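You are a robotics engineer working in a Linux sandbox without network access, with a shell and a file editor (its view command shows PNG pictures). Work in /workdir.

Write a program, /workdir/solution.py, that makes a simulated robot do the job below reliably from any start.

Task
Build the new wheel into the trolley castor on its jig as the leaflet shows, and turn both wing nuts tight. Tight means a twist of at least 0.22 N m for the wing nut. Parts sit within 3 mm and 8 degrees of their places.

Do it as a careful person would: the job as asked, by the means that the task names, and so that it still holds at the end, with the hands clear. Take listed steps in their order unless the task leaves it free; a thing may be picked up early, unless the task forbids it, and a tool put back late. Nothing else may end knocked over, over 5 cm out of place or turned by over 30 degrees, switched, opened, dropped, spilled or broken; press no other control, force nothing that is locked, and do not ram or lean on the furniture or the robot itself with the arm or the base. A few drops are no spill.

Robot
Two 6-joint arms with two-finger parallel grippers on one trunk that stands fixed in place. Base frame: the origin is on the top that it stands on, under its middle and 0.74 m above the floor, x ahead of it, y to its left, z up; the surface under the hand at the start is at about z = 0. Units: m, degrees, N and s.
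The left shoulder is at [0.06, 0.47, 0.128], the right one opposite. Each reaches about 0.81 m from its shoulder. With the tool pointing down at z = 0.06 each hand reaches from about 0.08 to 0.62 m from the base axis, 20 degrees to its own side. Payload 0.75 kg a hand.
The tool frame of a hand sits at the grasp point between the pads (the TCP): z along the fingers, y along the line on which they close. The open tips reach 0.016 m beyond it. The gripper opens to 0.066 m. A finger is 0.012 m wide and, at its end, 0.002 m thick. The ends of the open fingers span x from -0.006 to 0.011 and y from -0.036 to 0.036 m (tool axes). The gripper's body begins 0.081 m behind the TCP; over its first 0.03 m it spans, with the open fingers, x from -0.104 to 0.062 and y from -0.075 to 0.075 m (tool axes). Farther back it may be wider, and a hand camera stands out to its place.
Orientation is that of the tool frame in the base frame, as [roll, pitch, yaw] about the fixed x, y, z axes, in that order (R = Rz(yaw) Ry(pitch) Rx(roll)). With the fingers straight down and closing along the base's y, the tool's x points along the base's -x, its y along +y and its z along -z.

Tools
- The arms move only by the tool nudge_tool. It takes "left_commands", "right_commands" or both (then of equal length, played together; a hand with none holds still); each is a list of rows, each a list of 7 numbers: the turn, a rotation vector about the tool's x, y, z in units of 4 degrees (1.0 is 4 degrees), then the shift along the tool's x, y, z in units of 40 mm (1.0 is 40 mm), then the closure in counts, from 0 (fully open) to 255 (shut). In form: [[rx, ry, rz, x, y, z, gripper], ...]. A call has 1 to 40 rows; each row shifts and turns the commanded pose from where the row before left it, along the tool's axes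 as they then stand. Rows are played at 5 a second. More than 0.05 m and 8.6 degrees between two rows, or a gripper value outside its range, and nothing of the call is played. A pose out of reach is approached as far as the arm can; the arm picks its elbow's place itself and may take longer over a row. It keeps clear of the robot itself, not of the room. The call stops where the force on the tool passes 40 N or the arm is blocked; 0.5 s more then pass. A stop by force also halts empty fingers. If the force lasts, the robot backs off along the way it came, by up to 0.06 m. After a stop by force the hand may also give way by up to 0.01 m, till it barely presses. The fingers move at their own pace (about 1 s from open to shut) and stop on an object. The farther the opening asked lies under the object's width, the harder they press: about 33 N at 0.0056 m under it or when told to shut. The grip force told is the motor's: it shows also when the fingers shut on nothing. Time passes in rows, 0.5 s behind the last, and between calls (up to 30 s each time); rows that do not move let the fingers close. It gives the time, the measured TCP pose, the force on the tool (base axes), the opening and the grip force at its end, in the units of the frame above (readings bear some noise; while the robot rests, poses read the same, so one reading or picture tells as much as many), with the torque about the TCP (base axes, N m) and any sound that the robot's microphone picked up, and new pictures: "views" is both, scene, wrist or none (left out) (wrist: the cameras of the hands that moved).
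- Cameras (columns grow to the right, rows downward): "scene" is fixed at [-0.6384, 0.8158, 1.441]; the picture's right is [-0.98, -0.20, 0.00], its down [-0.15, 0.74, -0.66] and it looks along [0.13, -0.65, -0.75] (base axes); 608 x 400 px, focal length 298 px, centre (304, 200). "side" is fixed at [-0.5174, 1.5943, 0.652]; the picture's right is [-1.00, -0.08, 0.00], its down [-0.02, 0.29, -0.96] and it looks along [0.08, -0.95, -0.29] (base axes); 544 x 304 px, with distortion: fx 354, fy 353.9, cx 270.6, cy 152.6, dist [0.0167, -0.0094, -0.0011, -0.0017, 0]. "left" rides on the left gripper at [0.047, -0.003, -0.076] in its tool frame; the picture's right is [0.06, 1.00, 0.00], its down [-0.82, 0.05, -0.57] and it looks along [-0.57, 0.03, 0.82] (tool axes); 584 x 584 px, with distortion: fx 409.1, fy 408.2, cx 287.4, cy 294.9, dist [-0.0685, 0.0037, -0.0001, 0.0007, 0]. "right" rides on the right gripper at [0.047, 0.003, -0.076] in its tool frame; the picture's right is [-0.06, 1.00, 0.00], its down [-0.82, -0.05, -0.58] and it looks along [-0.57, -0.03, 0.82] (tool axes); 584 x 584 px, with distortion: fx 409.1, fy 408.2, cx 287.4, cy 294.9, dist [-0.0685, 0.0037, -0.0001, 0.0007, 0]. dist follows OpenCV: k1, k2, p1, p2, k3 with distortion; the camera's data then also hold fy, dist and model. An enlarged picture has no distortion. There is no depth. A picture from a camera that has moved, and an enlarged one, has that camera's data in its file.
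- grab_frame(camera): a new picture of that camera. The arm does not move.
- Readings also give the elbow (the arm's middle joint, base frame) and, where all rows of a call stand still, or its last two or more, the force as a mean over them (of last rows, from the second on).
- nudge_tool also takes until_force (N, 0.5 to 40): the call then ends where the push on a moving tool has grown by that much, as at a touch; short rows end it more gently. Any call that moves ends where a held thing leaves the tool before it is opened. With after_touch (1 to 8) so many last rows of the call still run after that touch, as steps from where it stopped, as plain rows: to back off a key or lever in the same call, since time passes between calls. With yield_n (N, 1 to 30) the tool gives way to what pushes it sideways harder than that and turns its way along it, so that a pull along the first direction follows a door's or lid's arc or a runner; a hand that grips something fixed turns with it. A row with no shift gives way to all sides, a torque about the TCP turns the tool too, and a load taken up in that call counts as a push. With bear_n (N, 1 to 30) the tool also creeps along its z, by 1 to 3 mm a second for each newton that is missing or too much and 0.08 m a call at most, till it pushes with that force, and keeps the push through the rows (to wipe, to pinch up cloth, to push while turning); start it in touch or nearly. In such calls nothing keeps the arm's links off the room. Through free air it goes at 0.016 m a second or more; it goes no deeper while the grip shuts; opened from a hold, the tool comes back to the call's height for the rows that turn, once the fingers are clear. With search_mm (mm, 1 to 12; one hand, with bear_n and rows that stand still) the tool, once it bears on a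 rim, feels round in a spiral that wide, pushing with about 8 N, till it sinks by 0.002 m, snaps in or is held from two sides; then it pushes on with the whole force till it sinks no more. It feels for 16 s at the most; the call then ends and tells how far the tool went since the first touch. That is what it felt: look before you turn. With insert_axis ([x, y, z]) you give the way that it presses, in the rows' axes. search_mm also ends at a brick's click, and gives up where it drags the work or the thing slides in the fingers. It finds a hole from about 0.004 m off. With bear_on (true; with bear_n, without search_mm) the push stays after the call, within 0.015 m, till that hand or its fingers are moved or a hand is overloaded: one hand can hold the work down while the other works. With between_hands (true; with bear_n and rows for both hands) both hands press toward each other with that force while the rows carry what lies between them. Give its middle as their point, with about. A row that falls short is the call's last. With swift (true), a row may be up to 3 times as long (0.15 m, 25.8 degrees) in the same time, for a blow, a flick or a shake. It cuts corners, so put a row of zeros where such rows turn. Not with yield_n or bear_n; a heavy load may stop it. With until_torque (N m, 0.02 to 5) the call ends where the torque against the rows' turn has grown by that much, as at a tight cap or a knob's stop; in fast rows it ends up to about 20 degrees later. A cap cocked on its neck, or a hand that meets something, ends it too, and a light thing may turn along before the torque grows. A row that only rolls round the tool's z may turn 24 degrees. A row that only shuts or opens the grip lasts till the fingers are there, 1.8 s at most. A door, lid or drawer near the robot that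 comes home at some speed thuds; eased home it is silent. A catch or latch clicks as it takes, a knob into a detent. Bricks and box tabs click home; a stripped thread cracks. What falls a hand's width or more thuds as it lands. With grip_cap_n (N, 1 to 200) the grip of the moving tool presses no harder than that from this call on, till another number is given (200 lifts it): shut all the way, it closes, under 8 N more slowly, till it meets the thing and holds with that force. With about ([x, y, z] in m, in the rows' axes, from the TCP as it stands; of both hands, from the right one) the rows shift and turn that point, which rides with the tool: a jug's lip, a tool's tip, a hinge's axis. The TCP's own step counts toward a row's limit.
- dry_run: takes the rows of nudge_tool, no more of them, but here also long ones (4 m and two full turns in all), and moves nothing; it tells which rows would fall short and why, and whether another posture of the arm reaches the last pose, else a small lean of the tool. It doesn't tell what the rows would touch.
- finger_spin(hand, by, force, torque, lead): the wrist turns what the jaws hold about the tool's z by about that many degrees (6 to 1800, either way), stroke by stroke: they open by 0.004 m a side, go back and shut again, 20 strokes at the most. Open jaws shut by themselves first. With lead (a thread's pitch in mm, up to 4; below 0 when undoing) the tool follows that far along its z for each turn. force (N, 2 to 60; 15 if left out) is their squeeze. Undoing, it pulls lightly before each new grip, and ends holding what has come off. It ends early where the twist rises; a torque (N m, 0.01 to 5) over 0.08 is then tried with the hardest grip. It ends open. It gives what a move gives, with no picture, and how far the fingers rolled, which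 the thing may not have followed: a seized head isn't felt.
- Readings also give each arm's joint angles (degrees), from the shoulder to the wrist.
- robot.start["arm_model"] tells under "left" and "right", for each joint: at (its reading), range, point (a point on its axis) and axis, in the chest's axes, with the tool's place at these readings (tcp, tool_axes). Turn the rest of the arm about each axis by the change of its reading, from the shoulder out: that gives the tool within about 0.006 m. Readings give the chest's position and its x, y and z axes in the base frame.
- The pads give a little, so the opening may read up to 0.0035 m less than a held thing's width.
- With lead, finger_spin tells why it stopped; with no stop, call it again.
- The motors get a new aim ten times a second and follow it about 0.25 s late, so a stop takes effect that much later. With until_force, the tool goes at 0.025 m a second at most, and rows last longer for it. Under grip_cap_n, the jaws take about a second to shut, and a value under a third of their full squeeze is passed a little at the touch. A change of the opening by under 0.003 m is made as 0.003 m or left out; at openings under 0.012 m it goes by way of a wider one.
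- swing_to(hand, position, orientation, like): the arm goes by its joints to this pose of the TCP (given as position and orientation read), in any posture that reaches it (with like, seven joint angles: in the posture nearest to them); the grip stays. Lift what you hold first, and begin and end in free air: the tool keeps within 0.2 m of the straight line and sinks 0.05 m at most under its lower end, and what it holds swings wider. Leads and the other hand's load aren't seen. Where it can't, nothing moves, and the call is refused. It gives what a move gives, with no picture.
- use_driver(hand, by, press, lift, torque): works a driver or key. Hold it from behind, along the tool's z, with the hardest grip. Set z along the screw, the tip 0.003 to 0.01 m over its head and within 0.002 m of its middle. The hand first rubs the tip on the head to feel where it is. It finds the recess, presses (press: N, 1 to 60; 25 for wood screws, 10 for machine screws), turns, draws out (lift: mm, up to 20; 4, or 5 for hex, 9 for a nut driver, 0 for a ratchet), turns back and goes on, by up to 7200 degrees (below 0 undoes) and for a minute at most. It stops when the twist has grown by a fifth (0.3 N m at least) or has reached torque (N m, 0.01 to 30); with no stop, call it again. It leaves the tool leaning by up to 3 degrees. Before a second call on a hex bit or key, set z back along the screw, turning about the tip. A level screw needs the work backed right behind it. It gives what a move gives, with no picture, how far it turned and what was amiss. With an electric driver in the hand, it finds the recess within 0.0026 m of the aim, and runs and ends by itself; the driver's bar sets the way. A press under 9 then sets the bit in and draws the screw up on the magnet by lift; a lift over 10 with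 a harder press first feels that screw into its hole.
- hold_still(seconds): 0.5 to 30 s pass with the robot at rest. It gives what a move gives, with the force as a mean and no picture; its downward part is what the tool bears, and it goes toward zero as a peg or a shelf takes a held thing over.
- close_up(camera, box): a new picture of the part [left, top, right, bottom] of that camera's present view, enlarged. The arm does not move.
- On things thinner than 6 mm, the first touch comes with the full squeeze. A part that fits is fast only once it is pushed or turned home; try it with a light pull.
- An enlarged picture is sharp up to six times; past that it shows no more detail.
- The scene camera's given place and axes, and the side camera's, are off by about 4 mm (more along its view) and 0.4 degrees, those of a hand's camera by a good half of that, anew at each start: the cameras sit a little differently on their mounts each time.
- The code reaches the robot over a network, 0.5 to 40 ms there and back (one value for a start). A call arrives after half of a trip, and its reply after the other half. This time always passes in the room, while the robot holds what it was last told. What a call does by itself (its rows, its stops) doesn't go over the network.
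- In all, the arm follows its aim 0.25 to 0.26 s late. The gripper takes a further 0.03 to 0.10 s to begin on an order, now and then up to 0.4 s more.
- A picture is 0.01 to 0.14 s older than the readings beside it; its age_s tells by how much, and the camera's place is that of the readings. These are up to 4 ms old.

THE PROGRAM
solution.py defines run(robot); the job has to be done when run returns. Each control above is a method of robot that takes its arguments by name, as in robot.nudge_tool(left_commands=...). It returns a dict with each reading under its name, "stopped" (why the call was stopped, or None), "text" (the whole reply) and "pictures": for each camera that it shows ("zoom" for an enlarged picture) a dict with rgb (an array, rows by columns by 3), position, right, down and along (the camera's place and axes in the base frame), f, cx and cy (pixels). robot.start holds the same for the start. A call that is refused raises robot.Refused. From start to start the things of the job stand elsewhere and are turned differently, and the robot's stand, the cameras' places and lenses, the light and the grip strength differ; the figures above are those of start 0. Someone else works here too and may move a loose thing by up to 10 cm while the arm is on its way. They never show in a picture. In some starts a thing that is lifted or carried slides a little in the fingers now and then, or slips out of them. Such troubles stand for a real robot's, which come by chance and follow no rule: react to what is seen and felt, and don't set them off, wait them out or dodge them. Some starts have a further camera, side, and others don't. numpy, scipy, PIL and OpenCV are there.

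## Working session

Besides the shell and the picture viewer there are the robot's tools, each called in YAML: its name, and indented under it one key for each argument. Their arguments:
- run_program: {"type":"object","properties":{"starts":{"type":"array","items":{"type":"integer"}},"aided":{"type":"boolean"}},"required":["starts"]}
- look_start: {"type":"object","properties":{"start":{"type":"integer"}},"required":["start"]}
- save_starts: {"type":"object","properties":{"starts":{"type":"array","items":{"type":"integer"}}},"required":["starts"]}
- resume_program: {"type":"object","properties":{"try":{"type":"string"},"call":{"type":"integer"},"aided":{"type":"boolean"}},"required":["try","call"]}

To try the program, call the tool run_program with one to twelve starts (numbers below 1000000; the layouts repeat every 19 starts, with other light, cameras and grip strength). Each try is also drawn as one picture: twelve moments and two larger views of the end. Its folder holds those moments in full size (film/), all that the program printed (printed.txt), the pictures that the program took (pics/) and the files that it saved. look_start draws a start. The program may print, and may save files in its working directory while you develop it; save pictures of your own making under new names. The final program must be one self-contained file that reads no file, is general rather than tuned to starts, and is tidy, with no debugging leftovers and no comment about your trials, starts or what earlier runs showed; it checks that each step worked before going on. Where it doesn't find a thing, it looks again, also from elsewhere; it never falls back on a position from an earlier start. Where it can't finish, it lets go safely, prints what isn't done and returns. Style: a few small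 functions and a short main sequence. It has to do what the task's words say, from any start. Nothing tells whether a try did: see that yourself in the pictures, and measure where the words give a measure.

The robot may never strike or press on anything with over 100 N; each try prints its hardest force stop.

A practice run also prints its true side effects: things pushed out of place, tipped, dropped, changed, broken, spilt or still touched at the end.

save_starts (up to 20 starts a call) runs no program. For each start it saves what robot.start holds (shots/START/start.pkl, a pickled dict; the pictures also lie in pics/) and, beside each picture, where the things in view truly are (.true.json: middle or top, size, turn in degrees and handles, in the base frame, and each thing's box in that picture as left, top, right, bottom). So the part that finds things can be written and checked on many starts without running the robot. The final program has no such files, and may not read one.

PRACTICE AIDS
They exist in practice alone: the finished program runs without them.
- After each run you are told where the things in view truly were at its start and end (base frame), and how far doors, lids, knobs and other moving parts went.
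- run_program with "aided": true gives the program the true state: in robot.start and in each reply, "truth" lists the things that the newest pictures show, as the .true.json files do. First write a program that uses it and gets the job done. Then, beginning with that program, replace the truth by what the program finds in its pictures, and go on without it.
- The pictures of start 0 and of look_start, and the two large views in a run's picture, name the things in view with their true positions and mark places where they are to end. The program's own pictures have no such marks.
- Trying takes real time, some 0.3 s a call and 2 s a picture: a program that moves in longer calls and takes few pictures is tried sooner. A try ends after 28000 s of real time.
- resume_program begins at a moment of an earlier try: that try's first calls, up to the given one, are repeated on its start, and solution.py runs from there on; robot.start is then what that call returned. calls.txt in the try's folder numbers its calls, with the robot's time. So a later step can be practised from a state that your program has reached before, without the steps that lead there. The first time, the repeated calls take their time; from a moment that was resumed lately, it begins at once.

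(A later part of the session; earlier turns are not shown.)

View /workdir/pics/a.png

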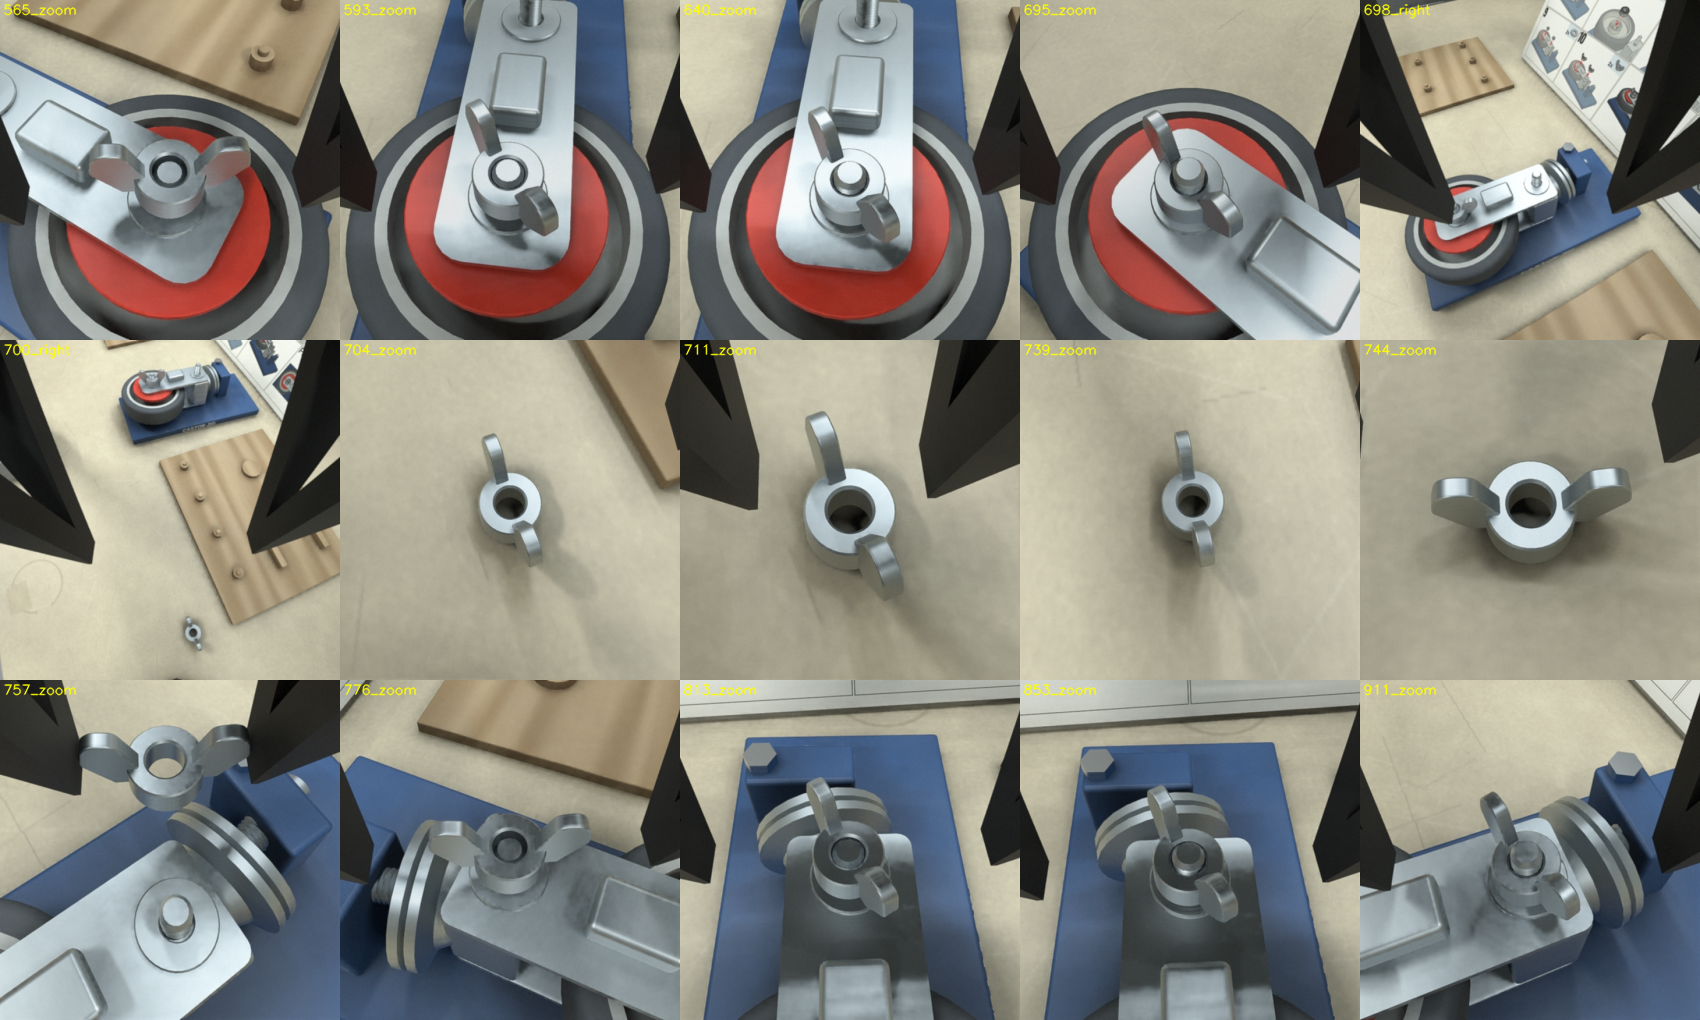

